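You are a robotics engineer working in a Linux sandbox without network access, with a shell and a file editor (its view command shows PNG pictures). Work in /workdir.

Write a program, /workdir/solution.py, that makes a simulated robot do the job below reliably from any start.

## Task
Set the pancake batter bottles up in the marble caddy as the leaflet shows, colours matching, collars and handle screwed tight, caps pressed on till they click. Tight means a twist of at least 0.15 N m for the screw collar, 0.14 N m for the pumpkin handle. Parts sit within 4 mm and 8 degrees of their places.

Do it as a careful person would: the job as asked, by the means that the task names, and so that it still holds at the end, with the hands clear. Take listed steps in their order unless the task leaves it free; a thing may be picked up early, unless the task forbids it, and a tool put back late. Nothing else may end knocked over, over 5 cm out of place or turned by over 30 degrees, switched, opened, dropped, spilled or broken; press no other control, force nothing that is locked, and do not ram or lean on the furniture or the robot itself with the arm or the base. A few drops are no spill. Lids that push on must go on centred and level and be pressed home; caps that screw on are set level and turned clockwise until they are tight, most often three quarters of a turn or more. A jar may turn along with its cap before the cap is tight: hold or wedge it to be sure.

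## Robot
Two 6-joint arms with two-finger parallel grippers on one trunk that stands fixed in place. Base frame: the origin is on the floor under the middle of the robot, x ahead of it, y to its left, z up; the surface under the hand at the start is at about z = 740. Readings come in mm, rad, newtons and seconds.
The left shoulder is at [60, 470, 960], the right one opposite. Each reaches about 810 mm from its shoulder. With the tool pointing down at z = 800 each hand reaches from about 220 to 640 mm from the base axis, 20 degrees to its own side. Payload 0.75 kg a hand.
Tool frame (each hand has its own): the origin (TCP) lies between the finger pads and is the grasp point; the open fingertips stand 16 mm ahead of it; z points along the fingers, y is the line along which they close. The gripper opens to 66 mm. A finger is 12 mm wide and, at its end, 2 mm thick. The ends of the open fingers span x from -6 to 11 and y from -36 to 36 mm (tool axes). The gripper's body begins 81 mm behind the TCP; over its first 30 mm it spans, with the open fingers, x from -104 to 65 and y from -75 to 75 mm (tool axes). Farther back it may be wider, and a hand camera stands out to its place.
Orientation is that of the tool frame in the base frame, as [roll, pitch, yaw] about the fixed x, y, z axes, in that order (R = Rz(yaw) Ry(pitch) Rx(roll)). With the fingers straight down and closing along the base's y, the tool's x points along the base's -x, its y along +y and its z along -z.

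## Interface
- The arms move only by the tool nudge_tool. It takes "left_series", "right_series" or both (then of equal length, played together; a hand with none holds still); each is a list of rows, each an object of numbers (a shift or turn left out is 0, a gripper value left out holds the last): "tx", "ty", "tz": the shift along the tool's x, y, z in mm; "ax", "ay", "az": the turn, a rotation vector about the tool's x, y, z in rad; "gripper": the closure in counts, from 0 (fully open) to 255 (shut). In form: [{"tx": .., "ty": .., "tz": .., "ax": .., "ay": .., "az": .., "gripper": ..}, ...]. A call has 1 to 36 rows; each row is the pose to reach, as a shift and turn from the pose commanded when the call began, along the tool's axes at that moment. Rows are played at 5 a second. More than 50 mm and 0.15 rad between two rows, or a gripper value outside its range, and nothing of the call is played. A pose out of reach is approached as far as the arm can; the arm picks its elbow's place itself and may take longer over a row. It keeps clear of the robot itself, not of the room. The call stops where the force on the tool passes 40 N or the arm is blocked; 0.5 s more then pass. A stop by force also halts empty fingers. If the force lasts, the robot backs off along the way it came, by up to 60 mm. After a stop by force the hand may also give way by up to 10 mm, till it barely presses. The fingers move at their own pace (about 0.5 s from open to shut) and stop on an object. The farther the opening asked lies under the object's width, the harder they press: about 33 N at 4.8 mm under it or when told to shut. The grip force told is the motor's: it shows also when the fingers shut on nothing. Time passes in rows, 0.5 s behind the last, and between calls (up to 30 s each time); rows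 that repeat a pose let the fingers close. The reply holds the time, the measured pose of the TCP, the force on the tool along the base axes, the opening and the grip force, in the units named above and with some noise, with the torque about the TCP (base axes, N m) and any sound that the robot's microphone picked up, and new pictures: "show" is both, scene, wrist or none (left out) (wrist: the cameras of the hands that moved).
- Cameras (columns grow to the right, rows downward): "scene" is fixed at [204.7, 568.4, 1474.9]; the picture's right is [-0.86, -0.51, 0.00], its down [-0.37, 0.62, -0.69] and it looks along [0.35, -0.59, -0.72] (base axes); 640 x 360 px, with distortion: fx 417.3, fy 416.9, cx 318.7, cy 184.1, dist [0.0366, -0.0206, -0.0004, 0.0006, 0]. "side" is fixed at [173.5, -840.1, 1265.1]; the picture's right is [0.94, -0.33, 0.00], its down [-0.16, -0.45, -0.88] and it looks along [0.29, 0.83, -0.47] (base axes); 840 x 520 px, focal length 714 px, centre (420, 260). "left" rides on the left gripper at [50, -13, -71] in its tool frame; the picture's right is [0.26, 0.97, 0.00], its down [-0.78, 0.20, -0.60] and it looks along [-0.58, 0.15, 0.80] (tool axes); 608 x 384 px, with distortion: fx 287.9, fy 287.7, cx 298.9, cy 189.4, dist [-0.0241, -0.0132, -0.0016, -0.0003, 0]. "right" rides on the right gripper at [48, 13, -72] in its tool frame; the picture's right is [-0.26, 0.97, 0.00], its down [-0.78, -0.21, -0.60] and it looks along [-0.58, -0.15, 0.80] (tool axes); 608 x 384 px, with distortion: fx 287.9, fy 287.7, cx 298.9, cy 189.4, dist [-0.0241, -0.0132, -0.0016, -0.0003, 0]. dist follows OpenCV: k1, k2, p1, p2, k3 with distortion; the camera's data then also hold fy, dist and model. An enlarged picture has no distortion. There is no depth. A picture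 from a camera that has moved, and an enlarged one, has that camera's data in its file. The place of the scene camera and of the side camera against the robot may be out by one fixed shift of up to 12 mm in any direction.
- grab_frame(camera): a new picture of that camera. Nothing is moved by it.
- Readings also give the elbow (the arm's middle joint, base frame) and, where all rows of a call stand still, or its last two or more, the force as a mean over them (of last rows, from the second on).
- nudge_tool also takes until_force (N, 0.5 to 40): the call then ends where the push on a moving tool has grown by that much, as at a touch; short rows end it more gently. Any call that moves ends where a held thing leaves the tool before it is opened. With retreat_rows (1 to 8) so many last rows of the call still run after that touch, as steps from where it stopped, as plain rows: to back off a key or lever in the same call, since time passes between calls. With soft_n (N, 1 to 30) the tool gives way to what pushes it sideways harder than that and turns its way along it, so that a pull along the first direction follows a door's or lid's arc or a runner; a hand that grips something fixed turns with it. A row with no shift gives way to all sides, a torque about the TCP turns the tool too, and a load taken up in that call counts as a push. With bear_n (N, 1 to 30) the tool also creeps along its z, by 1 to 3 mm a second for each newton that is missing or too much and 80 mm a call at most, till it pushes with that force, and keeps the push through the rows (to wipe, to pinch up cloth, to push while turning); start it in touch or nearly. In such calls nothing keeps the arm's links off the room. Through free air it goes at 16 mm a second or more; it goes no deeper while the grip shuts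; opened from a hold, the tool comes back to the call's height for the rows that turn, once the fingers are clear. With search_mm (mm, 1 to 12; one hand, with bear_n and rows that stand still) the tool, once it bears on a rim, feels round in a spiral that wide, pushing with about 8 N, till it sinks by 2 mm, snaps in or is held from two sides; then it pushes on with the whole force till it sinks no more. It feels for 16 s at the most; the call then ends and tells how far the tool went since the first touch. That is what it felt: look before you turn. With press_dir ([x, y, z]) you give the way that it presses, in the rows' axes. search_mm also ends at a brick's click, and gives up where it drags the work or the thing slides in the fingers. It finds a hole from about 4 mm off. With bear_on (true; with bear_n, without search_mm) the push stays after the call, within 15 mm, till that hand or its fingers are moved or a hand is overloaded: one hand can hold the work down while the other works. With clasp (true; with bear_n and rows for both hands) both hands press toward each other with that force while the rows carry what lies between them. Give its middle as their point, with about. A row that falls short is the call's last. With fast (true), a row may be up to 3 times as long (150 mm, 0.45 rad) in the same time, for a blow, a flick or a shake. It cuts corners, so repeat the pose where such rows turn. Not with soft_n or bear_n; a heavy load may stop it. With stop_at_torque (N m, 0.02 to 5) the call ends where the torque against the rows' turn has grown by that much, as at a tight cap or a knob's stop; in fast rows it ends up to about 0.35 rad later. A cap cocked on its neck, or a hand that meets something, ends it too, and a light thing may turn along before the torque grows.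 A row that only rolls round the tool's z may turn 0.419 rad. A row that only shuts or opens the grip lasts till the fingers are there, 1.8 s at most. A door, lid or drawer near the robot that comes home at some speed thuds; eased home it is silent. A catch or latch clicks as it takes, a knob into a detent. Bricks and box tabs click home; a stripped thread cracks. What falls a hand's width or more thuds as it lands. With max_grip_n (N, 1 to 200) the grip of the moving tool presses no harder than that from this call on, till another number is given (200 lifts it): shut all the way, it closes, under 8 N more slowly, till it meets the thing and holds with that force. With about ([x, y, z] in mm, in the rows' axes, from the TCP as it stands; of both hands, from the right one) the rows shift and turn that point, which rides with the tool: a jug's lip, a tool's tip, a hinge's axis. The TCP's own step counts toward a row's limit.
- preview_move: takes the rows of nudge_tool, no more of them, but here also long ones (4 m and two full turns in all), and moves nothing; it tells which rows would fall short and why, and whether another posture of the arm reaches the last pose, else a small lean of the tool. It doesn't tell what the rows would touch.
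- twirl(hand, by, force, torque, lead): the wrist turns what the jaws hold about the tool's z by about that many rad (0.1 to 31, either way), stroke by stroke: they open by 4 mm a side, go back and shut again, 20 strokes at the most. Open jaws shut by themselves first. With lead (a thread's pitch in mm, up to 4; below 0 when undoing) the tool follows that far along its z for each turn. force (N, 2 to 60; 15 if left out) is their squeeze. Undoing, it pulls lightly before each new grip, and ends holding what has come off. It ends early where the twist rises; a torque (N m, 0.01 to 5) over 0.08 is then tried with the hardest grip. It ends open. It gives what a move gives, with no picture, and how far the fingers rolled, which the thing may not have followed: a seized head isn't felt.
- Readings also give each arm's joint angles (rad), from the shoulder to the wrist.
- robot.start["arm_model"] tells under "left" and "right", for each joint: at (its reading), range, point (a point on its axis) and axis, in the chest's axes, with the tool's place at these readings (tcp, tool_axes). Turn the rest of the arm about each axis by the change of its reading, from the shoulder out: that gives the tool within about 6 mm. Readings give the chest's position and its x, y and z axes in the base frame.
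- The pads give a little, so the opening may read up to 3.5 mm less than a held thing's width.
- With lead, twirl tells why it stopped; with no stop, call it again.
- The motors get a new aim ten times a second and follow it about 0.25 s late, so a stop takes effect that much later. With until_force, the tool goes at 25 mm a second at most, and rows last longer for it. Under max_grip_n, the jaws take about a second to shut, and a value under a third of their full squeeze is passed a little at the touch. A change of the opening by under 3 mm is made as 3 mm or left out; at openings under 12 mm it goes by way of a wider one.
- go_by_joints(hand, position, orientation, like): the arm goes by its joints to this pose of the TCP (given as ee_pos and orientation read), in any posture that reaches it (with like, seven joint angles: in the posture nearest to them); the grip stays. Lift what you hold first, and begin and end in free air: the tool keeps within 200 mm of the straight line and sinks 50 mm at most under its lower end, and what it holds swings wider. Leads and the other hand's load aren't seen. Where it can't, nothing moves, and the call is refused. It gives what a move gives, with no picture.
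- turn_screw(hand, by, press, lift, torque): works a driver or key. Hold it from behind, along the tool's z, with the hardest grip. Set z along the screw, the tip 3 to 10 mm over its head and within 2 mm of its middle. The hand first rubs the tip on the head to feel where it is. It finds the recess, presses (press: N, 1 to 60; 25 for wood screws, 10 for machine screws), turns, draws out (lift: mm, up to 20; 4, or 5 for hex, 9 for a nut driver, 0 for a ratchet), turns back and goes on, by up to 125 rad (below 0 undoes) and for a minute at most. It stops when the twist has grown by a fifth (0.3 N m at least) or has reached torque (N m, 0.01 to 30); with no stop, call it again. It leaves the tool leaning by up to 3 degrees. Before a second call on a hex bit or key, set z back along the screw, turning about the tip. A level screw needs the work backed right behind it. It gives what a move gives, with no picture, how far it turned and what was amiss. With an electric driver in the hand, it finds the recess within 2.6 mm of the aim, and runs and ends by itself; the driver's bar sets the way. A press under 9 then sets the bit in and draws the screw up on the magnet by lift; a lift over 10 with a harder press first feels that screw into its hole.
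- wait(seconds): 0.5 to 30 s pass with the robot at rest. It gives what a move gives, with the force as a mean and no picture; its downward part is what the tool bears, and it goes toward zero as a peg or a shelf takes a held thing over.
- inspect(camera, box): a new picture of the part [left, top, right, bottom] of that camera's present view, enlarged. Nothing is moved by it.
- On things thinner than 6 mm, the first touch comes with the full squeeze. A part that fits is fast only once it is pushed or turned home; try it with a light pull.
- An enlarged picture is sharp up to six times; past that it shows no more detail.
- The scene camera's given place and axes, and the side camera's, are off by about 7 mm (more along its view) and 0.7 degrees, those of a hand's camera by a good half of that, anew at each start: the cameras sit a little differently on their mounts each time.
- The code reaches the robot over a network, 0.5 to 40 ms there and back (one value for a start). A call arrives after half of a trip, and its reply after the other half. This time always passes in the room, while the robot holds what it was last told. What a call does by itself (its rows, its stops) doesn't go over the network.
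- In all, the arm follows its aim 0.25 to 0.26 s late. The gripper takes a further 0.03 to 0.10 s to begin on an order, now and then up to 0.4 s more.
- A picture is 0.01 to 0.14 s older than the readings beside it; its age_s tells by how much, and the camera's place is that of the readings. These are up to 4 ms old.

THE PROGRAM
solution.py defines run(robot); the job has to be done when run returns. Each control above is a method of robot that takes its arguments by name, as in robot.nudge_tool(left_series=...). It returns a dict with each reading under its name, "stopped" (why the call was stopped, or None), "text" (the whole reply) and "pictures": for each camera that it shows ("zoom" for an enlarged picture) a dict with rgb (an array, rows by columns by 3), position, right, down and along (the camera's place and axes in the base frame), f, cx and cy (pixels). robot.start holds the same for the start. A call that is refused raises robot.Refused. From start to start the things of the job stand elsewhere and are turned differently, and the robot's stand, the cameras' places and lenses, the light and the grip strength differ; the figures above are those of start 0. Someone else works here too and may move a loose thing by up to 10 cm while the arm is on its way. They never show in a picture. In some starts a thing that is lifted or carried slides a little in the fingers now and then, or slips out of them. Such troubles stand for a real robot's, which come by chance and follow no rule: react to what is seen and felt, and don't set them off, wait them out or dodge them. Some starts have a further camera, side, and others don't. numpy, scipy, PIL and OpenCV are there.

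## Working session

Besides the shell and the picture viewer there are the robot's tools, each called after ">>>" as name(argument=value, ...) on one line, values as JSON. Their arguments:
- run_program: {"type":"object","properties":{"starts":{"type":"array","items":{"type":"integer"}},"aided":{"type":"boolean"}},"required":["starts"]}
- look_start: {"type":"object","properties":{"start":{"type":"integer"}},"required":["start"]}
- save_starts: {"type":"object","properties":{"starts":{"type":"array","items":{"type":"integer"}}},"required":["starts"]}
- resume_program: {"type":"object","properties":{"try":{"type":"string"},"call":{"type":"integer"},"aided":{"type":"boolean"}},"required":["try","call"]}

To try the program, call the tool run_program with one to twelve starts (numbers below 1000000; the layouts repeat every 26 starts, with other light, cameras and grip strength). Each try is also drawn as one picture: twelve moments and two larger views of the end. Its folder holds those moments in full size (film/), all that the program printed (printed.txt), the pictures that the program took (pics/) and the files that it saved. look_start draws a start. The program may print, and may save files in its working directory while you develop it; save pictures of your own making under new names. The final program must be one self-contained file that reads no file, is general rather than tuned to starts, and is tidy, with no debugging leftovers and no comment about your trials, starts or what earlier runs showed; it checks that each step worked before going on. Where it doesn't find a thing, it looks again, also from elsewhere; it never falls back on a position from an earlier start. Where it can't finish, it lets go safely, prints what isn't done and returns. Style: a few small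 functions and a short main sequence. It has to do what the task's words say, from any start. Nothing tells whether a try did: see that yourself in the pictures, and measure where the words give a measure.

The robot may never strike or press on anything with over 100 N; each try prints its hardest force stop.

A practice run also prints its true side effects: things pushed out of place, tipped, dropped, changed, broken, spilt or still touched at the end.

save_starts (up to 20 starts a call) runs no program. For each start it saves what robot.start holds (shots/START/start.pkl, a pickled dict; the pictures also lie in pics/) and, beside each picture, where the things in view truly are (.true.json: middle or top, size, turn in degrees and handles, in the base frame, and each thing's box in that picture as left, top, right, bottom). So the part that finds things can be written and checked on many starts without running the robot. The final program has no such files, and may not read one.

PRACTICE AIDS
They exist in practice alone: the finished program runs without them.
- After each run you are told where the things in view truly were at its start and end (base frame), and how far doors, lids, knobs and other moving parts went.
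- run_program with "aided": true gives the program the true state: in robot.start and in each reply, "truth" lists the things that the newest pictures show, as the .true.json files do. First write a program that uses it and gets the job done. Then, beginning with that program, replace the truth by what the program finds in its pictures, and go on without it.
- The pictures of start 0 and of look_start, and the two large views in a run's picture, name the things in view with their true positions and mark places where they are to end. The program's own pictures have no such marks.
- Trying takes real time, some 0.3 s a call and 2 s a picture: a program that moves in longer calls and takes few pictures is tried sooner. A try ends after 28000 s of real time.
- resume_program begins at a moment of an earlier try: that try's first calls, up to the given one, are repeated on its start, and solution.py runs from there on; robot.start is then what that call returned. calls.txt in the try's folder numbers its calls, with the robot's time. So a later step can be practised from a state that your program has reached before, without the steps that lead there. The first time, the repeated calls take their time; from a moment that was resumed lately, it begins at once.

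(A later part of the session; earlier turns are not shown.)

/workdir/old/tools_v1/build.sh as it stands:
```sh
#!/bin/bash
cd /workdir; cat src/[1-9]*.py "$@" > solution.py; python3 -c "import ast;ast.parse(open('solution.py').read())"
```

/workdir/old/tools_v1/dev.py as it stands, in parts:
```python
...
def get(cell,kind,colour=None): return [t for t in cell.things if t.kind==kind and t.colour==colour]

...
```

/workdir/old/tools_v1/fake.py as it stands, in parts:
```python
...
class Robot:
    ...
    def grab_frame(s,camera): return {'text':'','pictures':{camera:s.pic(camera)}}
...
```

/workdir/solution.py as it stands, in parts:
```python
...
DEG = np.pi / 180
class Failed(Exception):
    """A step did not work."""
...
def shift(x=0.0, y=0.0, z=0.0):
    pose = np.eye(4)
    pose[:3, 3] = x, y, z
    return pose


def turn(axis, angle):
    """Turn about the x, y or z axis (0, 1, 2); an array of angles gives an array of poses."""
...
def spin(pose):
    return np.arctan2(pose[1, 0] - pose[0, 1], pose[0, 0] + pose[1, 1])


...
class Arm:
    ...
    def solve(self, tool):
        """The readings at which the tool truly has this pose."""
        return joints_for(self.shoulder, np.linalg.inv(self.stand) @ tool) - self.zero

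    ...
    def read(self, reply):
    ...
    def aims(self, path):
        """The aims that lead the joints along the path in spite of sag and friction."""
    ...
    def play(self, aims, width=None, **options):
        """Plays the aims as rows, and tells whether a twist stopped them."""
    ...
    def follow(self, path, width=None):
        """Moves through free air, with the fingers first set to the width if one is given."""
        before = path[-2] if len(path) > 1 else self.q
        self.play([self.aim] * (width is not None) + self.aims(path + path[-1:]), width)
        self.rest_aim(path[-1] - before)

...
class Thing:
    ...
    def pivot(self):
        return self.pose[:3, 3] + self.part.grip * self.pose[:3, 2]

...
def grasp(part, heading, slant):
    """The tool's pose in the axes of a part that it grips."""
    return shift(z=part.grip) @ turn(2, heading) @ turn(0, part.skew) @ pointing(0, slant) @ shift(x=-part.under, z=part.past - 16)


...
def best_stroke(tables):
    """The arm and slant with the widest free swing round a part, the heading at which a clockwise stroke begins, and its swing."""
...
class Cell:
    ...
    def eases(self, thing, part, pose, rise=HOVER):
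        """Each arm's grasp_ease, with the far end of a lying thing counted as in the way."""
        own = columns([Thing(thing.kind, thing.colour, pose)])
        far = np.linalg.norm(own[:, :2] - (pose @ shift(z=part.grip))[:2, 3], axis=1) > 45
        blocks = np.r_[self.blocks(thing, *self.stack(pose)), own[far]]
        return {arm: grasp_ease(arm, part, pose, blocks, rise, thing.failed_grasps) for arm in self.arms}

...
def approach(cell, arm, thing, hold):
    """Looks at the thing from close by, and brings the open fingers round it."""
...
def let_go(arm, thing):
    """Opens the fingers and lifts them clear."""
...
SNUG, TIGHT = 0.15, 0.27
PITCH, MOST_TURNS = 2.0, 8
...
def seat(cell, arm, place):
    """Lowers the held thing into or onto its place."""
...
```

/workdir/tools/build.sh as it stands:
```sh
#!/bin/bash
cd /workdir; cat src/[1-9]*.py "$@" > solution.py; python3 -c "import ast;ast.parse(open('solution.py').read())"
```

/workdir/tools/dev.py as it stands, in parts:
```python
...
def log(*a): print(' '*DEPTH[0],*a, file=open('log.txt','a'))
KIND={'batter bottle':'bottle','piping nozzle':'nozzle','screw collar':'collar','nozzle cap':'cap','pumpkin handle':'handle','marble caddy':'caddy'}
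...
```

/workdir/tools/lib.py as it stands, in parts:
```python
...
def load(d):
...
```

```bash
cd /workdir; head -c 1500 runs/026_start56/texts.txt; echo; tail -60 runs/026_start52/log.txt | cut -c1-220 | head -5; grep -n "" runs/026_start52/log.txt | sed -n 1,140p | cut -c1-200
```

```text
1 nudge_tool {'left_series': 5, 'right_series': 5, 'show': 'wrist'} 
 time_s: 1.6
left_ee_pos: [269.6, 169.0, 1018.9]
left_orientation: [3.14, -0.18, 2.703]
left_force: [1.0, -2.5, 1.3]
left_ft_torque: [0.03, 0.01, 0.03]
left_grip_width: 65.9
left_finger_force: 0.0
left_joint angles: [0.918, 0.138, 0.0, 1.545, 0.082, 1.62, 0.476]
left_elbow: [121.0, 390.1, 1249.1]
right_ee_pos: [270.7, -169.6, 1017.3]
right_orientation: [-3.138, -0.183, -2.707]
right_force: [0.4, 0.4, -2.2]
right_ft_torque: [0.02, -0.07, -0.02]
right_grip_width: 65.9
right_finger_force: 0.1
right_joint angles: [0.915, 0.141, 0.0, 1.546, 0.082, 1.62, 0.476]
right_elbow: [122.0, -389.8, 1249.1]
left joints allow a turn about the tool's z of: [3.491, -2.443]
right joints allow a turn about the tool's z of: [2.443, -3.491]
chest position: [-0.0, 0.1, 960.0]
chest axes: [[1.0, 0.0, 0.0], [0.0, 1.0, 0.0], [0.0, 0.0, 1.0]]
2 nudge_tool {'left_series': 6, 'right_series': 6, 'show': 'wrist'} 
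 time_s: 3.4
left_ee_pos: [380.1, 139.1, 1001.0]
left_orientation: [-3.14, 0.087, -3.14]
left_force: [-1.6, 2.6, -0.5]
left_ft_torque: [0.0, 0.06, -0.01]
left_grip_width: 65.9
left_finger_force: 0.1
left_joint angles: [0.829, 0.314, 0.0, 1.346, -0.063, 1.422, 0.838]
left_elbow: [161.0, 359.9, 1227.0]
right_ee_pos: [379.6, -140.1, 1002.6]
right_orientation: [3.14, 0.094, -3.14]
right_force: [-1.6, -2.2, -0.6]
right_ft_torque: [-0.03, 0.08, 0.04]
right_grip_width: 65.9
right_finger_force: 0.1
right_joint angles: [0.831, 0.307, 0.0,
   watch az -176 el 19 far 302
   swing 0.5
   fit handle 0.73 pivot [-0.75  0.03  1.61] turn [-0.12 -0.13  0.  ] r [ 0.  -1.9 -0. ] 0.73 n386 r [-2.  -0.2  0.9] 0.77 n477 v1180_handle
     -> off [ 0.65  2.37 11.05] tilt [ 1.03  0.32 -0.33]
   settle 2 [-0.1  -0.69 -1.53] [ 0.   0.2 -0.3]
1: zero [ 0.76 -0.41  0.5   0.33  1.39 -1.62] [-0.26 -0.11 -0.04  3.47 -1.8   2.42] stand [-1.51  0.79  0.62  0.06  0.12  0.  ] clutter 587
2: caddy [540.  -1. 740.] lean 0 score 0.91
3: purple bottle [346. -20. 740.] lean 0 score 0.85
4: green bottle [701. 214. 740.] lean 0 score 0.81
5: orange bottle [351.  97. 740.] lean 0 score 0.87
6: purple collar [ 697. -307.  740.] lean 0 score 0.94
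7: green collar [ 595. -308.  740.] lean 0 score 0.94
8: orange collar [ 489. -380.  740.] lean 0 score 0.96
9: purple cap [ 507. -206.  740.] lean 0 score 0.89
10: green cap [ 650. -140.  740.] lean 0 score 0.92
11: orange cap [ 585. -142.  740.] lean 0 score 0.92
12: block [647. 300. 740.] lean 0 score 0.86
13: handle [480. 244. 747.] lean 85 score 0.95
14: nozzle [ 462. -147.  740.] lean 0 score 0.52
15: nozzle [ 609. -227.  740.] lean 0 score 0.57
16: nozzle [ 459. -199.  740.] lean 0 score 0.54
17: == saved c0015_bottle_purple t 38 cpu 34
18: set_up #15 t38 purple bottle purple
19:  pick #15 t38 right purple bottle [  2.  -3. 104.]
20:   fit purple bottle 0.57 pivot [-0.35  0.06  0.19] turn [-0.  -0.   4.8]  v0019_bottle
21:   settle 1 [ 0.41 -0.29  2.44] [ 0.  -0.3  0.1]
22:   settle 3 [0.43 0.44 0.76] [ 0.2 -0.1  0. ]
23:     grip [349.3 -22.3 845. ] F [ 0.1 -0.9  2.9] T [0.01 0.   0.  ] 0.01 w 26.8 6.7
24:     grip [349.3 -22.3 845. ] F [-1.3 -1.6  1.7] T [ 0.01 -0.05 -0.02] 0.02 w 26.0 30.5
25:  way [right ease 0.86 slant 45 h 130>40]
26:  seat #29 t95 right [598.  -0. 748.]
27:   watch az 96 el 18 far 203
28:   fit purple bottle 0.74 pivot [ 0.82 -1.09  0.46] turn [-0.41  0.22 -4.67] l [-0.8  1.8 -0.4] 0.66 n171 r [0. 0. 0.] 0.00 n0 v0034_bottle
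29:     -> off [ 0.43 -4.38 45.35] tilt [-0.6   0.59 -4.89]
30:   settle 1 [-0.06  0.99  1.55] [ 0.2 -0.2 -0. ]
31:   settle 1 [-1.07  0.19 -0.82] [-0.1  0.2  0. ]
32:   watch az -180 el 18 far 299
33:   fit purple bottle 0.78 pivot [-0.14  0.1   0.57] turn [ 0.3  -0.1   0.44] l [-2.7  0.6  0.5] 0.81 n152 r [0. 0. 0.] 0.00 n0 v0042_bottle
34:     -> off [-0.2   0.44 31.66] tilt [0.2  0.13 0.41]
35:   settle 0 [-0.2   0.44 -1.34] [0.2 0.1 0.4]
36:     lower [600.    0.1 772.7] F [-1.8 -1.4  1.8] T [-0.11  0.21  0.01] -0.06 w 26.0 30.3
37:     stir [596.3  -1.3 763.5] F [-2.2 -1.8 -0.6] T [-0.08  0.08  0.01] 0.01 w 26.0 30.7
38:   fit purple bottle 0.77 pivot [ 0.14  0.15 -0.4 ] turn [ 0.8  -1.27  0.06] l [-3.   0.5  0.6] 0.80 n140 r [0. 0. 0.] 0.00 n0 v0054_bottle
39:     -> off [ 0.25  0.52 14.97] tilt [-0.34 -0.55  0.57]
40:     lower [598.7   1.  748.8] F [-4.4 -4.7  2.2] T [-0.13  0.18 -0.01] -0.05 w 26.0 30.5
41:  let_go #55 t135 right purple bottle
42:  check #57 t137 right purple bottle [598.  -0. 748.] 8.00
43:   fit purple bottle 0.66 pivot [-0.05  0.39  0.41] turn [-0.27  0.02 -0.06] l [-2.9  0.6  0.5] 0.79 n150 r [0. 0. 0.] 0.00 n0 v0061_bottle
44:     -> off [-0.09 -0.07  0.41] tilt [-0.27  0.02 -0.06]
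45: == saved c0062_bottle_green t 144 cpu 36
46: set_up #62 t144 green bottle green
47:  pick #62 t144 left green bottle [ -2.   2. 105.]
48:   fit green bottle 0.70 pivot [ 0.55 -0.7  -0.19] turn [-0.   -0.    1.22]  v0066_bottle
49:   settle 1 [-0.2  -1.01  3.85] [-0.3 -0.2 -0.1]
50:   settle 3 [-0.53 -0.55  0.43] [-0.1  0.4  0.2]
51:     grip [700.  213.4 846.8] F [-0.2 -0.9  1.4] T [0.04 0.02 0.01] -0.01 w 26.4 6.5
52:     grip [700.1 213.4 846.8] F [-0.4 -0.6  2.4] T [0.03 0.08 0.01] 0.02 w 25.8 30.7
53:  way [left ease 1.01 slant 40 h 320>320]
54:  seat #76 t171 left [512. -52. 748.]
55:   watch az -81 el 18 far 202
56:   fit green bottle 0.77 pivot [-0.26 -1.16  0.49] turn [ 0.07  0.22 -1.7 ] r [-0.2 -0.8 -1.6] 0.66 n187 l [-2.1  1.   0.6] 0.67 n133 v0081_bottle
57:     -> off [-3.68 -6.04 52.66] tilt [-0.33 -0.51 -2.02]
58:   settle 1 [ 0.05 -1.07  3.97] [-0.2 -0.4  0.1]
59:   settle 8 [-0.74 -0.09 -2.72] [-0.2  0.2  0.1]
60:   watch az -176 el 18 far 299
61:   fit green bottle 0.76 pivot [-0.99  0.54  0.56] turn [-0.27  0.27  0.42] r [-3.3 -0.7  0.2] 0.65 n219 l [-0.9  0.9 -0.1] 0.71 n158 v0096_bottle
62:     -> off [ 0.26 -0.34 32.32] tilt [-0.64  0.3   0.66]
63:   settle 0 [ 0.26 -0.34 -0.68] [-0.6  0.3  0.7]
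64:     lower [512.7 -51.8 771.7] F [-1.7  0.6 -0.7] T [0.02 0.08 0.03] 0.06 w 25.8 30.5
65:     stir [513.  -52.9 767.9] F [-1.5  1.5 -0.8] T [-0.22 -0.05 -0.01] 0.11 w 25.8 30.7
66:   fit green bottle 0.73 pivot [ 1.03 -0.52 -1.15] turn [ 0.31  2.04 -1.39] r [-2.2 -0.2 -0.3] 0.68 n221 l [-0.2  1.1 -0.4] 0.75 n146 v0104_bottle
67:     -> off [-2.06  0.5  18.29] tilt [ 0.15  2.75 -0.74]
68:     lower [515.9 -57.7 762.8] F [-1.4  2.6  4.6] T [0.17 0.12 0.16] 0.11 w 25.8 30.7
69:  let_go #105 t216 left green bottle
70:  check #107 t219 left green bottle [512. -52. 748.] 8.00
71:   fit green bottle 0.71 pivot [-1.5   0.16 -0.02] turn [ 0.12  1.49 -0.71] r [-1.8  0.  -0.3] 0.69 n228 l [-2.2  1.   0.5] 0.67 n117 v0111_bottle
72:     -> off [-4.05  0.38  0.01] tilt [ 0.12  1.49 -0.71]
73:   FAILED Failed('the green bottle does not sit right')
74: withdraw #111 t221
75: look_again #115 t232
76:  fit caddy 0.83 pivot [-0.02 -0.08  0.64] turn [ 0.    0.   -0.05] 
77:  fit green bottle 0.81 pivot [1.76 0.56 0.25] turn [-0.   -0.    0.19] 
78:  fit orange bottle 0.86 pivot [0.17 0.24 0.23] turn [-0.   -0.    0.25] 
79:  fit purple collar 0.94 pivot [ 0.05 -0.01  0.27] turn [0. 0. 0.] 
80:  fit green collar 0.94 pivot [0.22 0.02 0.14] turn [0. 0. 0.] 
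81:  fit orange collar 0.95 pivot [-0.04  0.06  0.04] turn [0. 0. 0.] 
82:  fit purple cap 0.85 pivot [0.24 0.28 0.03] turn [-0. -0.  0.] 
83:  fit green cap 0.92 pivot [-0.03 -0.07  0.33] turn [ 0. -0. -0.] 
84:  fit orange cap 0.92 pivot [ 0.01  0.4  -0.05] turn [ 0. -0.  0.] 
85:  fit block 0.87 pivot [-0.38 -0.18 -0.54] turn [-0.   -0.    0.01] 
86:  fit handle 0.95 pivot [ 0.43 -0.2   0.1 ] turn [-0.03  0.22  0.04] 
87:  fit nozzle 0.51 pivot [-0.23 -0.   -0.29] turn [-0.  0. -0.] 
88:  fit nozzle 0.52 pivot [ 0.02 -0.2  -0.23] turn [ 0. -0. -0.] 
89:  fit nozzle 0.54 pivot [ 0.29  0.36 -1.02] turn [-0.  0.  0.] 
90: set_up #130 t270 green bottle green
91:  pick #130 t270 right green bottle [ -0.  -0. 105.]
92:   fit green bottle 0.74 pivot [ 0.09  0.1  -0.31] turn [-0.   -0.    1.54]  v0134_bottle
93:   settle 1 [0.97 1.07 2.15] [ 0.3 -0.4  0.2]
94:   settle 2 [0.18 0.79 0.74] [ 0.1 -0.1  0.3]
95:     grip [512.6 -50.5 852.3] F [-0.7 -0.2  2.2] T [-0.06  0.05 -0.03] -0.02 w 26.4 6.5
96:     grip [512.2 -50.6 852.4] F [-2.5 -2.4  0.6] T [ 0.07 -0.16  0.  ] 0.01 w 25.8 31.8
97:  way [right ease 1.07 slant 20 h 30>30]
98:  seat #143 t295 right [512. -52. 749.]
99:   watch az 81 el 20 far 251
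100:   fit green bottle 0.79 pivot [-0.22  0.09  0.05] turn [ 0.81 -2.6  -2.07] l [-0.9  1.8  0.2] 0.70 n149 r [ 0.1 -0.1  0.4] 0.83 n124 v0148_bottle
101:     -> off [ 3.11 -2.36 40.43] tilt [ 0.26 -2.19 -2.07]
102:   settle 2 [-1.04  0.37  2.37] [0.2 0.1 0. ]
103:   settle 7 [1.21 0.88 5.66] [ 0.2 -0.  -0.1]
104:   watch az 171 el 19 far 299
105:   fit green bottle 0.78 pivot [-0.61 -0.46  0.93] turn [-0.25 -0.06  1.76] l [-4.   0.4  1.2] 0.71 n248 r [-0.1 -0.2  0.1] 0.82 n149 v0163_bottle
106:     -> off [ 0.88  0.29 39.3 ] tilt [-0.   -0.17  1.64]
107:   settle 3 [ 0.49 -1.18  2.09] [-0.   0.1 -0.2]
108:     lower [513.9 -49.9 774.2] F [-2.  -1.4  3.1] T [-0.05  0.22  0.06] 0.03 w 25.8 31.0
109:     stir [511.8 -53.1 766.1] F [-2.6 -3.4 -0.7] T [-0.21  0.05  0.03] 0.07 w 25.8 31.2
110:   fit green bottle 0.82 pivot [ 0.33  0.09 -0.74] turn [ 0.78 -0.09 -1.11] l [-2.8  0.4  0.9] 0.68 n241 r [-0.2 -0.5  0.3] 0.78 n137 v0178_bottle
111:     -> off [ 0.03 -0.07 16.99] tilt [-0.32  0.87 -0.66]
112:     lower [514.6 -49.9 752.5] F [-4.8 -3.8  2.3] T [-0.15  0.2   0.16] 0.16 w 25.8 31.7
113:  let_go #179 t345 right green bottle
114:  check #181 t348 right green bottle [512. -52. 749.] 8.00
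115:   fit green bottle 0.74 pivot [ 0.02  0.24 -0.2 ] turn [-0.53  0.64  0.74] l [-2.9  0.4  0.9] 0.68 n241 r [-0.  -0.4  0.4] 0.77 n225 v0185_bottle
116:     -> off [-1.08 -0.66 -0.19] tilt [-0.53  0.64  0.74]
117: == saved c0186_bottle_orange t 355 cpu 46
118: set_up #186 t355 orange bottle orange
119:  pick #186 t355 left orange bottle [  0.   0. 105.]
120:   fit orange bottle 0.77 pivot [ 0.07 -0.6  -0.98] turn [ 0.   -0.    0.95]  v0190_bottle
121:   settle 0 [-0.06  0.48 -0.59] [ 0.1  0.3 -0.4]
122:   settle 1 [0.15 0.52 1.05] [ 0.  -0.1  0.1]
123:     grip [350.7  98.6 844.6] F [ 0.6 -0.7  2.5] T [-0.03  0.09  0.01] 0.04 w 26.4 6.9
124:     grip [349.6  98.8 844.3] F [-0.5  0.   5.2] T [0.18 0.14 0.01] 0.08 w 25.8 31.5
125:  way [left ease 1.07 slant 20 h 215>305]
126:  seat #197 t376 left [511.  48. 749.]
127:   watch az -121 el 19 far 250
128:   fit orange bottle 0.80 pivot [-1.13 -1.93  0.77] turn [-0.2  -0.34 -1.01] r [-0.6 -0.8 -0.3] 0.78 n137 l [-0.5  1.   0.9] 0.57 n103 v0202_bottle
129:     -> off [-1.42 -1.21 47.  ] tilt [-0.31 -0.51 -1.17]
130:   settle 4 [ 0.55 -0.56  0.73] [ 0.  -0.2  0.2]
131:   settle 1 [-0.64 -0.43  0.94] [-0.  -0.1  0.2]
132:   watch az 178 el 18 far 301
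133:   fit orange bottle 0.78 pivot [ 0.14  0.47 -0.74] turn [ 0.38  0.25 -1.94] r [-2.5  0.6  0.6] 0.73 n228 l [-0.1  0.2  0.4] 0.71 n114 v0213_bottle
134:     -> off [-0.71 -0.01 31.44] tilt [ 0.41  0.27 -1.73]
135:   settle 1 [ 0.25 -1.55 -1.11] [-0.1  0.1 -0.1]
136:     lower [511.1  48.2 770.2] F [-2.1  2.4  0.9] T [-0.06 -0.04 -0.07] -0.07 w 25.8 31.3
137:     stir [509.8  49.6 765.3] F [-0.6  0.  -1.2] T [-0.11 -0.07 -0.07] -0.07 w 25.8 31.9
138:   fit orange bottle 0.74 pivot [-0.36 -0.13  0.81] turn [-0.76 -0.57  3.22] r [-1.9  0.3  0.5] 0.75 n221 l [-0.4  0.9  0.8] 0.71 n114 v0222_bottle
139:     -> off [-0.78  0.57 18.12] tilt [-0.09  0.14  2.69]
140:     lower [511.2  47.  750. ] F [-2.1  3.4 -0.9] T [ 0.05 -0.1   0.03] -0.01 w 25.8 31.4
```

```bash
cd /workdir; for f in runs/026_start*/log.txt runs/025_start*/log.txt; do echo $f; grep -B4 "let_go.*bottle" $f | grep -E "lower|off" | cut -c1-110; done 2>/dev/null | head -120; grep -h "grip \[" runs/026_start56/log.txt | tail -12
```

```text
runs/026_start52/log.txt
     -> off [ 0.25  0.52 14.97] tilt [-0.34 -0.55  0.57]
     lower [598.7   1.  748.8] F [-4.4 -4.7  2.2] T [-0.13  0.18 -0.01] -0.05 w 26.0 30.5
     -> off [-2.06  0.5  18.29] tilt [ 0.15  2.75 -0.74]
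     lower [515.9 -57.7 762.8] F [-1.4  2.6  4.6] T [0.17 0.12 0.16] 0.11 w 25.8 30.7
     -> off [ 0.03 -0.07 16.99] tilt [-0.32  0.87 -0.66]
     lower [514.6 -49.9 752.5] F [-4.8 -3.8  2.3] T [-0.15  0.2   0.16] 0.16 w 25.8 31.7
     -> off [-0.78  0.57 18.12] tilt [-0.09  0.14  2.69]
     lower [511.2  47.  750. ] F [-2.1  3.4 -0.9] T [ 0.05 -0.1   0.03] -0.01 w 25.8 31.4
runs/026_start54/log.txt
     lower [589.1 -58.1 767.9] F [-0.8 -1.  -0.8] T [ 0.07 -0.05 -0.06] -0.06 w 26.0 25.6
     -> off [-0.69 -1.46 20.04] tilt [-0.46 -0.35 -0.11]
     lower [590.  -57.6 750.7] F [-0.9  0.6 -0.6] T [ 0.14 -0.03  0.02] -0.04 w 26.0 25.2
     -> off [ 0.35  1.47 11.12] tilt [ 1.21  1.61 -1.61]
     lower [ 504.5 -108.   749.1] F [-5.8  5.6  3. ] T [0.22 0.15 0.06] 0.08 w 26.0 25.1
     lower [501.5  -4.1 766.3] F [-0.3  1.3 -1.1] T [ 0.04 -0.01 -0.01] -0.03 w 26.0 24.2
     -> off [-0.76  1.59 17.34] tilt [ 0.79  0.3  -0.21]
     lower [503.9  -5.4 750.1] F [-0.5  1.5  4.2] T [ 0.11  0.11 -0.04] -0.05 w 26.0 24.7
runs/026_start56/log.txt
     -> off [-0.85 -0.18 18.04] tilt [ 0.6  -0.08 -2.12]
     lower [595.8 -11.4 754.8] F [-1.7 -1.7  0.9] T [-0.17  0.13  0.05] 0.06 w 26.0 19.5
     -> off [-0.45  0.98 15.92] tilt [-0.63  0.28  1.73]
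     lower [506.9 -62.  749.3] F [-2.7  2.4 -1.3] T [-0.02 -0.03  0.03] 0.02 w 26.2 20.0
     -> off [-1.77  0.82 14.91] tilt [ 0.14 -0.49 -0.34]
     lower [506.6  38.  748.5] F [ 0.9  0.9 -0.5] T [-0.05 -0.15 -0.03] -0.04 w 26.2 20.0
runs/026_start57/log.txt
     -> off [-0.19  0.65 13.74] tilt [-0.52 -0.54  0.04]
     lower [594.6  86.2 749.2] F [-2.5  1.2  0.2] T [0.12 0.22 0.03] 0.05 w 26.0 25.4
     lower [505.1  39.3 766.3] F [ 0.2 -0.5 -0.2] T [-0.05 -0.07 -0.01] 0.01 w 26.4 25.5
     -> off [-1.54  0.69 18.72] tilt [0.77 0.38 0.02]
     lower [506.9  37.9 748.3] F [-1.1  0.5  0.8] T [ 0.12  0.16 -0.01] -0.06 w 26.4 24.7
     -> off [ 2.11 -0.21 16.71] tilt [ 1.15  0.87 -2.59]
     lower [511.  136.5 755.7] F [-3.9  2.9  5.4] T [ 0.08  0.07 -0.26] -0.26 w 26.0 24.6
runs/026_start58/log.txt
     -> off [ 1.06  0.16 15.99] tilt [-0.35 -0.12 -1.04]
     lower [606.  -17.7 748.1] F [-3.3  3.6 -0.2] T [-0.01  0.   -0.03] -0.02 w 25.8 30.9
     -> off [-1.5   1.63 11.49] tilt [ 3.18  2.4  -0.78]
     lower [518.4 -68.5 749. ] F [-5.5  5.7  3.3] T [ 0.19  0.2  -0.04] 0.06 w 26.0 31.2
     -> off [-0.99  0.81 18.31] tilt [ 1.47  1.78 -2.74]
     lower [523.5  28.7 759. ] F [-5.   4.4  6.6] T [0.27 0.15 0.29] 0.25 w 26.0 30.5
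runs/026_start59/log.txt
     -> off [-0.42  0.67 16.15] tilt [ 0.27  0.57 -0.01]
     lower [603.6  36.3 749.9] F [-0.9  0.9  0. ] T [0.02 0.04 0.02] 0.03 w 26.2 22.8
     lower [514.1 -11.8 766.7] F [-1.8  2.  -1.5] T [-0.04  0.    0.01] 0.03 w 26.2 23.2
     -> off [-0.7   0.71 18.14] tilt [ 0.68  0.49 -0.46]
     lower [517.  -13.7 752.6] F [-0.2  1.   0.6] T [0.12 0.12 0.02] 0.02 w 26.2 22.8
     lower [514.3  89.7 768.7] F [-0.3 -0.3 -1. ] T [-0.05 -0.04 -0.01] -0.01 w 26.2 23.7
     -> off [-1.06  1.15 19.74] tilt [ 0.86  0.88 -0.76]
     lower [516.9  87.2 752.1] F [-0.5  0.5  0. ] T [0.08 0.06 0.06] 0.05 w 26.2 23.0
runs/026_start61/log.txt
     lower [595.4  93.  767.5] F [-3.1  2.4 -0.4] T [-0.07 -0.03 -0.05] -0.03 w 25.8 31.1
     -> off [-0.64  0.76 19.34] tilt [ 0.72  1.21 -0.04]
     lower [597.8  91.  753.3] F [-2.6  2.9  1.8] T [0.22 0.19 0.  ] -0.03 w 25.8 31.0
     -> off [ 0.61  0.77 19.48] tilt [ 1.91  1.2  -1.32]
     lower [512.1  40.3 752.3] F [-4.2  4.5  1.3] T [0.18 0.14 0.09] 0.08 w 26.2 31.7
     -> off [ 0.97 -0.33 18.18] tilt [-1.3  -1.52  0.27]
     lower [511.3 141.5 751.5] F [-1.1 -0.2 -0.6] T [-0.09 -0.04 -0.03] -0.02 w 25.8 31.8
runs/026_start63/log.txt
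     -> off [ 0.66  0.83 18.1 ] tilt [ 1.42 -3.06  0.77]
     lower [650.9 -63.1 750.5] F [-1.5 -1.2 -0.8] T [-0.01  0.03 -0.02] -0.03 w 26.0 21.2
     -> off [ 0.37  0.33 19.2 ] tilt [-0.31 -0.63 -0.12]
     lower [ 565.8 -111.8  755.8] F [-0.3 -0.2  0.4] T [-0.12  0.06  0.03] 0.06 w 26.0 21.4
     -> off [ 1.01  0.03 15.85] tilt [ 0.12 -1.18 -0.82]
     lower [565.2 -15.3 751.2] F [-0.7  2.5 -1. ] T [ 0.07  0.04 -0.01] -0.04 w 26.0 21.5
runs/025_start1/log.txt
runs/025_start11/log.txt
runs/025_start13/log.txt
runs/025_start14/log.txt
runs/025_start16/log.txt
runs/025_start19/log.txt
     grip [319.8 -15.8 764.6] F [ 1.2 -0.7  1.5] T [-0.01  0.05  0.  ] -0.05 w 37.6 6.0
     grip [320.  -15.7 764.6] F [ 0.  -1.5  2. ] T [0.   0.08 0.03] -0.05 w 37.0 20.4
     grip [ 621.9 -233.4  762.4] F [-2.5 -1.3  0.7] T [ 0.02 -0.03  0.  ] -0.02 w 15.3 6.2
     grip [ 622.1 -233.3  762.5] F [-2.7 -1.9  1.6] T [ 0.04 -0.04  0.02] -0.02 w 14.7 21.0
     grip [ 429.9 -165.   760.2] F [ 1.2 -0.3  5.6] T [-0.06  0.    0.03] 0.01 w 15.1 4.9
     grip [ 429.9 -165.   760.2] F [0.6 1.  5. ] T [-0.03  0.05  0.03] 0.02 w 14.7 18.7
     grip [ 560.3 -172.5  763. ] F [-0.4  0.1  0. ] T [ 0.03  0.03 -0.01] -0.04 w 15.5 6.1
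     grip [ 560.7 -172.5  763.1] F [-1.3 -0.2 -0.2] T [-0.01  0.06  0.  ] -0.03 w 14.9 20.4
     grip [338.3 154.1 766.4] F [-0.4  1.4  0.1] T [-0.01 -0.05  0.  ] 0.05 w 41.2 4.3
     grip [338.4 154.  766.5] F [-1.   0.8 -0.1] T [-0.02 -0.02  0.01] 0.03 w 40.1 18.7
     grip [341.3 149.3 767.3] F [0.5 0.1 0. ] T [0.02 0.02 0.02] 0.00 w 40.9 4.1
     grip [341.4 149.3 767.3] F [ 0.6 -1.9  2.3] T [0.04 0.03 0.01] -0.02 w 40.3 20.6
```

```bash
cd /workdir; cat tools/summ.py; python3 tools/summ.py 026 | cut -c1-260
```

```text
"""Per step of each try: dips, stirs, relays, final torque, troubles."""
import sys,re,glob
for d in sorted(glob.glob(f'/workdir/runs/{sys.argv[1]}_start*')):
    L=open(d+'/log.txt').read(); out=[]
    for blk in re.split(r'^ *set_up ',L,flags=re.M)[1:]:
        name=re.match(r'#\d+ t\d+ (.*)',blk)[1].split(); kind=[w for w in name if w in('bottle','nozzle','collar','cap','handle')][0]
        dips=len(re.findall(r'^ +lower ',blk,re.M))-(kind=='bottle'); s=f'{kind[:3]}{dips}'
        s+='s'*len(re.findall(r'^ +stir ',blk,re.M))+'R'*len(re.findall(r'^ +relay ',blk,re.M))
        if kind in('collar','handle'):
            T=re.findall(r'stroke .* T \[ *\S+ +\S+ +(\S+?) *\]',blk); n=len(re.findall('torque grew',blk))
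            if T: s+=f'({len(T)},{n},{T[-1]})'
        if kind=='cap':
            F=re.findall(r'press .* F \[ *\S+ +\S+ +(\S+?) *\]',blk); s+=f'({len(F)},{max(map(float,F),default=0):.0f}{"" if "snap" in blk else " NOCLICK"})'
        if 'FAILED' in blk: s+='!'
        out.append(s)
    print(d.split('start')[1],*out)
52 bot1s bot1s! bot1s bot1s noz1 noz1 noz1 col2ss(20,1,0.31) col1s(20,1,0.32) col1s(93,1,0.32) cap1(2,15) cap1(1,13) cap1(2,14) han7R(25,2,0.3)
54 bot1 bot1s bot1 noz1s noz1 noz1s col1s(20,1,0.33) col1(20,1,0.32) col1s(26,1,0.37) cap1(3,16) cap1(4,17) cap1(3,16) han1R(17,1,0.31)
56 bot1s bot1s bot1s noz1 noz1s noz1s col2ss(20,1,0.33) col1s(20,1,0.31) col1s(87,1,0.33) cap0(0,0 NOCLICK)! cap1(2,16) cap1(2,15) cap2ss(3,16) han0! han1(18,1,0.3)
57 bot1s bot1 bot1s noz1s noz1 noz1 col1(21,1,0.37) col1s(20,1,0.33) col1(24,1,0.38) cap1s(4,20) cap1s(3,15) cap1s(2,14) han1R(25,2,0.29)
58 bot1s bot1s bot1s noz1 noz1 noz1s col1(20,1,0.36) col1s(20,1,0.3) col1s(67,1,0.3) cap1s(2,14) cap1s(2,13) cap1(2,14) han2R(22,1,0.73)
59 bot1s bot1 bot1 noz1s noz0! noz1s noz1 col1s(26,1,0.3) col1s(19,1,0.28) col1(54,1,0.31) cap1s(3,14) cap2ss(3,15) cap1(2,13) han1(18,1,0.3)
61 bot1 bot1s bot2ss noz1s noz2ss noz1 col1s(22,1,0.37) col2s(19,1,0.31) col1R(23,1,0.29) cap1(3,15) cap1(3,17) cap1(2,15) han1R(26,2,0.28)
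63 bot1sR bot1sR bot1s noz1 noz1 noz1 col2ss(24,1,0.29) col1s(20,1,0.28) col2s(90,1,0.34) cap1(2,15) cap1(2,14) cap2ss(4,16) han1(18,1,0.31)
```

```bash
cd /workdir; grep -E "stroke|torque grew|screw|check" runs/026_start56/log.txt | cut -c1-130 | awk '/torque grew/{print prev2; print prev; p=7} p>0{print; p--} {prev2=prev; prev=$0}' | head -70; echo; grep -A40 "screw.*handle" runs/026_start58/log.txt | cut -c1-140
```

```text
     stroke [507.5  37.1 864.1] F [-4.7  3.2  0.4] T [0.01 0.16 0.05] 0.11 w 37.0 20.3
     stroke [508.4  37.7 863.5] F [-4.8  3.4 -0.2] T [ 0.05 -0.07  0.06] 0.03 w 37.4 21.1
      ! 420 nudge_tool stopped in row 11 (left hand): the torque grew by the amount asked; the commanded pose is now the measured 
     stroke [508.6  36.7 863. ] F [ 1.7 -0.9  4.7] T [-0.04  0.06 -0.17] -0.14 w 36.5 20.9
     stroke [508.   39.9 860. ] F [ 3.1 -2.9  0.1] T [ 0.14 -0.15  0.11] 0.04 w 37.2 21.1
     stroke [508.2  39.6 859.8] F [ 3.5 -3.2  0.9] T [ 0.13 -0.07  0.33] 0.28 w 37.4 20.8
  check #426 t732 left orange collar [508.  38. 843.] 96.00
  check #470 t798 right green collar [508. -63. 843.] 103.00
  screw #475 t805 green collar
     stroke [508.1 -61.2 863.3] F [-3.6 -4.1 -1.2] T [0.16 0.02 0.03] -0.01 w 37.4 21.0
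     stroke [507.4 -62.6 863.2] F [-3.9 -4.  -0.4] T [-0.05 -0.01  0.07] 0.08 w 36.8 21.6
      ! 515 nudge_tool stopped in row 11 (right hand): the torque grew by the amount asked; the commanded pose is now the measured
     stroke [507.5 -60.9 862.9] F [2.2 1.9 2.6] T [-0.04  0.1  -0.04] -0.03 w 36.3 20.1
     stroke [506.  -63.1 858. ] F [-1.9 -2.9  0.2] T [0.08 0.21 0.18] 0.12 w 36.1 21.0
     stroke [506.4 -62.8 858.2] F [ 1.2 -0.3  1.6] T [-0.06  0.27  0.31] 0.26 w 36.1 20.7
  check #521 t946 right green collar [508. -63. 843.] 96.00
  check #562 t1006 right purple collar [595. -13. 843.] 103.00
  screw #567 t1012 purple collar
     stroke [593.8 -13.6 861.2] F [3.4 3.  1.8] T [-0.09  0.24 -0.01] -0.13 w 36.5 20.7
     stroke [594.  -15.2 862.1] F [ 5.2  3.9 -0.6] T [0.02 0.03 0.04] 0.01 w 37.4 21.0
      ! 741 nudge_tool stopped in row 4 (right hand): the torque grew by the amount asked; the commanded pose is now the measured 
     stroke [593.2 -14.4 864.1] F [-3.9 -2.9 -1.9] T [ 0.1  -0.15 -0.03] 0.03 w 36.3 21.3
     stroke [594.4 -15.3 858.3] F [4.5 2.1 1. ] T [0.04 0.1  0.17] 0.08 w 37.2 21.1
     stroke [593.8 -15.5 858.2] F [ 5.7  3.  -0.3] T [0.08 0.02 0.22] 0.18 w 37.2 21.2
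     stroke [593.6 -15.4 858.2] F [3.2 2.3 0.9] T [0.05 0.08 0.24] 0.16 w 37.2 21.1
     stroke [593.2 -15.5 857.9] F [5.6 3.9 0.8] T [0.1  0.08 0.33] 0.23 w 37.2 20.8
  check #749 t1364 right purple collar [595. -13. 843.] 96.00
     stroke [533.2 -12.5 940.3] F [-2.8 -3.6 -0.5] T [-0.3   0.11  0.04] 0.28 w 40.3 21.2
     stroke [533.  -12.5 938.4] F [-2.6 -3.4 -0.6] T [0.01 0.01 0.1 ] 0.09 w 40.3 20.6
      ! 1089 nudge_tool stopped in row 4 (right hand): the torque grew by the amount asked; the commanded pose is now the measured
     stroke [535.1 -15.4 939.4] F [ 1.   0.7 -1.6] T [ 0.03  0.02 -0.18] -0.21 w 40.3 21.4
     stroke [536.2 -16.  934. ] F [2.8 0.6 0.9] T [0.06 0.38 0.23] -0.09 w 40.3 20.6
     stroke [536. -16. 934.] F [2.1 0.5 0.8] T [0.1  0.35 0.3 ] -0.00 w 40.3 21.5
  check #1095 t2023 right handle [537. -12. 781.] 36.00

  screw #912 t1631 handle
   stroke right 40.0 [150.  70.]
   fit handle 0.65 pivot [-0.54  0.53 -0.34] turn [-1.14  0.2   0.  ]  v0916_handle
   settle 5 [-0.03  0.71 -0.49] [0.6 0.1 0.3]
   settle 1 [-0.98  0.02  1.3 ] [-0.2  0.1  0.1]
     stroke [541.5 -15.8 941.4] F [ 0.4 -1.7 -0.1] T [0.07 0.01 0.06] 0.00 w 40.1 32.9
     stroke [540.8 -15.8 937.5] F [-3.4 -4.9 -2.5] T [ 0.43 -0.01  0.1 ] -0.24 w 40.1 33.3
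     stroke [543.6 -16.  944. ] F [-0.7 -2.6  0.6] T [-0.12 -0.09  0.11] 0.22 w 40.1 33.4
     stroke [542.8 -15.9 941.6] F [-2.7 -4.4  0.3] T [0.06 0.09 0.06] 0.00 w 40.3 33.3
     stroke [542.2 -15.8 940.8] F [-1.5 -2.7 -1.3] T [ 0.04 -0.08  0.05] 0.02 w 39.9 33.3
     stroke [542.4 -16.  940.3] F [-2.  -2.2 -2.2] T [ 0.1  -0.07  0.08] 0.00 w 39.9 32.9
     stroke [542.  -15.8 941.3] F [-5.5 -6.9  0.3] T [-0.06  0.01  0.08] 0.13 w 40.1 32.6
     stroke [541.7 -15.8 938.9] F [-5.2 -6.5  0.1] T [0.07 0.01 0.03] -0.03 w 39.9 33.1
     stroke [543.2 -15.7 940.7] F [-3.2 -5.7 -0.2] T [ 0.01 -0.03  0.08] 0.07 w 40.3 33.1
     stroke [542.7 -16.  938.2] F [ 0.9 -1.1 -1.2] T [-0.08 -0.09  0.09] 0.16 w 40.3 33.0
     stroke [542.  -15.9 938.9] F [-3.3 -5.2 -0.5] T [-0.05 -0.01  0.02] 0.06 w 40.1 33.1
     stroke [543.8 -16.2 938.6] F [-1.  -1.3 -1. ] T [-0.13 -0.09  0.07] 0.19 w 40.1 32.8
     stroke [542.6 -16.  939.2] F [-2.8 -3.2  0.6] T [-0.13  0.    0.08] 0.19 w 40.3 33.2
     stroke [542.6 -16.1 939.6] F [-1.9 -2.   0.3] T [-0.13 -0.06  0.05] 0.16 w 39.9 33.0
     stroke [542.5 -16.  938.3] F [-4.4 -4.8 -0.2] T [-0.11 -0.02  0.05] 0.14 w 39.9 32.1
      ! 955 nudge_tool stopped in row 5 (right hand): the torque grew by the amount asked; the commanded pose is now the measured one []
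     stroke [544.1 -19.3 938.6] F [-1.1 -0.1 -2.2] T [-0.05 -0.21 -0.2 ] -0.03 w 40.1 33.4
     stroke [545.5 -18.4 933.5] F [ 5.5  4.8 -0.4] T [0.07 0.35 0.22] -0.08 w 40.3 32.8
     stroke [545.4 -18.2 933.4] F [4.4 3.2 0.6] T [0.11 0.33 0.23] -0.06 w 40.3 32.6
     stroke [545.3 -18.3 933.7] F [ 6.4  5.8 -0.7] T [0.16 0.34 0.23] -0.09 w 40.3 33.0
     stroke [545.2 -18.3 933.6] F [ 6.2  5.6 -0.7] T [0.21 0.34 0.23] -0.11 w 40.3 33.3
     stroke [545.  -18.2 933.6] F [ 6.   5.  -0.5] T [0.19 0.31 0.21] -0.10 w 40.1 32.7
     stroke [545.  -17.8 933.6] F [ 7.9  6.5 -0.2] T [0.15 0.17 0.73] 0.54 w 40.1 32.9
   let_go #962 t1776 right handle
  watch az 170 el 17 far 256
  check #965 t1784 right handle [546. -17. 780.] 36.00
   watch az 82 el 17 far 251
   fit handle 0.79 pivot [-0.01 -0.38  0.94] turn [-0.1 -0.1  0. ] l [-1.7  1.5  0.8] 0.68 n435 l [-2.1  4.1 -0.9] 0.67 n387 v0971_handle
     -> off [ 0.25 -0.65 -3.56] tilt [-0.1 -0.1  0. ]
 withdraw #972 t1800
 == saved c0975_end t 1806 cpu 124
```

```bash
cd /workdir; ls runs/026_start58 | grep -v -E "^(v|c[0-9]|x[0-9])" ; ls runs/026_start58/pics | tail -4; f=$(ls runs/026_start58/pics/*true* 2>/dev/null| tail -1); [ -n "$f" ] && python3 -c "
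import json,sys
d=json.load(open('$f'))
print(json.dumps(d)[:1800])"; python3 -c "
import json,glob
d=json.load(open(glob.glob('shots/3/pics/*scene.true.json')[0]))
for t in (d if isinstance(d,list) else d.get('things',d)): print(str(t)[:260])" | grep -E "handle'|collar" | head -3; awk '/^95[4-9] |^96[0-2] /{print substr($0,1,90)} /^95[4-9] |^96[0-2] /{p=1} /^963 /{p=0} p&&/right_orientation|right_ft_torque|right_joint angles/{print}' runs/026_start58/texts.txt
```

```text
calls.txt
film
film.png
log.txt
pics
printed.txt
solution.py
survey0015.dat
texts.txt
972_zoom.json
972_zoom.png
977_zoom.json
977_zoom.png
{'name': 'screw collar', 'centre': [682.0, -174.0, 750.0], 'size': [38.0, 38.0, 20.0], 'yaw': -87.0, 'tilt': 0, 'foot_top_z': [740.0, 760.0], 'box': [382, 263, 400, 282]}
{'name': 'screw collar', 'centre': [621.0, -287.0, 750.0], 'size': [38.0, 38.0, 20.0], 'yaw': 141.0, 'tilt': 0, 'foot_top_z': [740.0, 760.0], 'box': [344, 303, 362, 323]}
{'name': 'screw collar', 'centre': [540.0, -261.0, 750.0], 'size': [38.0, 38.0, 20.0], 'yaw': 88.0, 'tilt': 0, 'foot_top_z': [740.0, 760.0], 'box': [312, 281, 329, 300]}
954 nudge_tool {'right_series': 13} 
right_orientation: [-3.087, 0.667, -1.78]
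right_ft_torque: [0.02, 0.0, -0.02]
right_joint angles: [0.66, 0.813, 0.0, 0.86, 0.454, 0.946, -0.853]
955 nudge_tool {'right_series': 14, 'stop_at_torque': 0.15} 
right_orientation: [-3.079, 0.689, -2.045]
right_ft_torque: [-0.05, -0.21, -0.2]
right_joint angles: [0.717, 0.724, 0.0, 1.028, 0.265, 0.735, -0.492]
956 nudge_tool {'right_series': 5} 
right_orientation: [-3.095, 0.665, -1.787]
right_ft_torque: [0.01, -0.03, 0.02]
right_joint angles: [0.665, 0.817, 0.0, 0.871, 0.457, 0.935, -0.852]
957 nudge_tool {'right_series': 4} 
right_orientation: [-3.094, 0.672, -1.843]
right_ft_torque: [0.07, 0.35, 0.22]
right_joint angles: [0.67, 0.799, 0.0, 0.906, 0.436, 0.888, -0.794]
958 nudge_tool {'right_series': 4} 
right_orientation: [-3.093, 0.674, -1.887]
right_ft_torque: [0.11, 0.33, 0.23]
right_joint angles: [0.679, 0.785, 0.0, 0.932, 0.407, 0.853, -0.738]
959 nudge_tool {'right_series': 4} 
right_orientation: [-3.089, 0.679, -1.941]
right_ft_torque: [0.16, 0.34, 0.23]
right_joint angles: [0.691, 0.766, 0.0, 0.969, 0.37, 0.808, -0.667]
960 nudge_tool {'right_series': 4} 
right_orientation: [-3.088, 0.686, -1.988]
right_ft_torque: [0.21, 0.34, 0.23]
right_joint angles: [0.702, 0.75, 0.0, 0.998, 0.333, 0.768, -0.599]
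961 nudge_tool {'right_series': 4} 
right_orientation: [-3.086, 0.689, -2.035]
right_ft_torque: [0.19, 0.31, 0.21]
right_joint angles: [0.714, 0.738, 0.0, 1.023, 0.29, 0.735, -0.525]
962 nudge_tool {'right_series': 4} 
right_orientation: [-3.072, 0.688, -2.067]
right_ft_torque: [0.15, 0.17, 0.73]
right_joint angles: [0.726, 0.731, 0.0, 1.031, 0.23, 0.716, -0.447]
```

```bash
cd /workdir; cat > tools/tight.py <<'EOF'
STEPS=[('bottle','orange'),('nozzle','orange'),('collar','orange'),('handle',None)]
def true_yaw(cell,thing):
    r=cell.robot.grab_frame(camera='scene'); out=[]
    for t in r.get('truth',[]):
        k=KIND.get(t['name'])
        if k in(thing.kind,'bottle' if thing.kind=='collar' else 'caddy') and np.hypot(*(np.array(t['centre'][:2])-thing.pose[:2,3]))<25: out.append(f"{k} {t['yaw']} z{t['centre'][2]}")
    return out
def screw(cell, thing):
    part, at = thing.part, 0.0
    midway = shift(z=(part.home - thing.seat[2, 3]) / 2) @ thing.pose
    arm, slant, heading, reach = best_stroke(cell.eases(thing, part, midway, 35))
    hold = grasp(part, heading, slant)
    approach(cell, arm, thing, hold)
    foot = shift(*thing.pivot[:2], thing.pose[2, 3] - thing.seat[2, 3]) @ turn(2, spin(thing.pose))
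    def arc(start, end):
        angles = np.linspace(start, end, int(abs(end - start) / 0.12) + 2)[1:]
        return list(arm.solve(foot @ shift(z=thing.seat[2, 3]) @ turn(2, -angles) @ hold))
    def tell(what):
        a=-spin(np.linalg.inv(foot) @ arm.tool @ np.linalg.inv(hold))
        log('TT',thing.kind,what,f'at {a/DEG:.1f}','F',arm.force,'T',arm.torque,'w',arm.width,arm.squeeze,*true_yaw(cell,thing))
    def strok(start, end, width=0, **guard):
        nonlocal at
        path = arc(start, end)
        stopped = arm.play([arm.aim] + arm.aims(path + path[-1:] * 2), width, **guard)
        at = -spin(np.linalg.inv(foot) @ arm.tool @ np.linalg.inv(hold))
        return stopped
    for i in range(int(MOST_TURNS * 2 * np.pi / reach)):
        if i==0 or thing.seat[2,3]<part.home+1.0: tell(f'before {i}')
        if i==1:
            for angle in np.arange(0, min(reach, 15 * DEG), 3 * DEG):
                strok(angle, angle + 3 * DEG, None); tell('dry')
            arm.follow(arc(at, 0), part.width + 9)
            for angle in np.arange(0, min(reach, 15 * DEG), 3 * DEG):
                strok(angle, angle + 3 * DEG); tell('free')
            arm.follow(arc(at, 0), part.width + 9)
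        stopped = strok(0, reach, stop_at_torque=SNUG)
        if stopped: tell('stop')
        thing.seat[2, 3] = max(thing.seat[2, 3] - max(at, 0) / (2 * np.pi) * PITCH, part.home)
        arm.follow(arc(at, 0), part.width + 9)
        if stopped:
            tell('back')
            for angle in np.arange(0, min(reach, 30 * DEG), 3 * DEG):
                strok(angle, angle + 3 * DEG); tell('step')
                if arm.torque[2] > 0.65: break
            arm.follow(arc(at, 0), part.width + 9); tell('back')
            let_go(arm, thing)
            return arm
    raise Failed(f"the {thing} does not get tight")
EOF
tools/build.sh tools/dev.py tools/tight.py; python3 -c "import ast;ast.parse(open('solution.py').read())"
```

```text
(no output)
```

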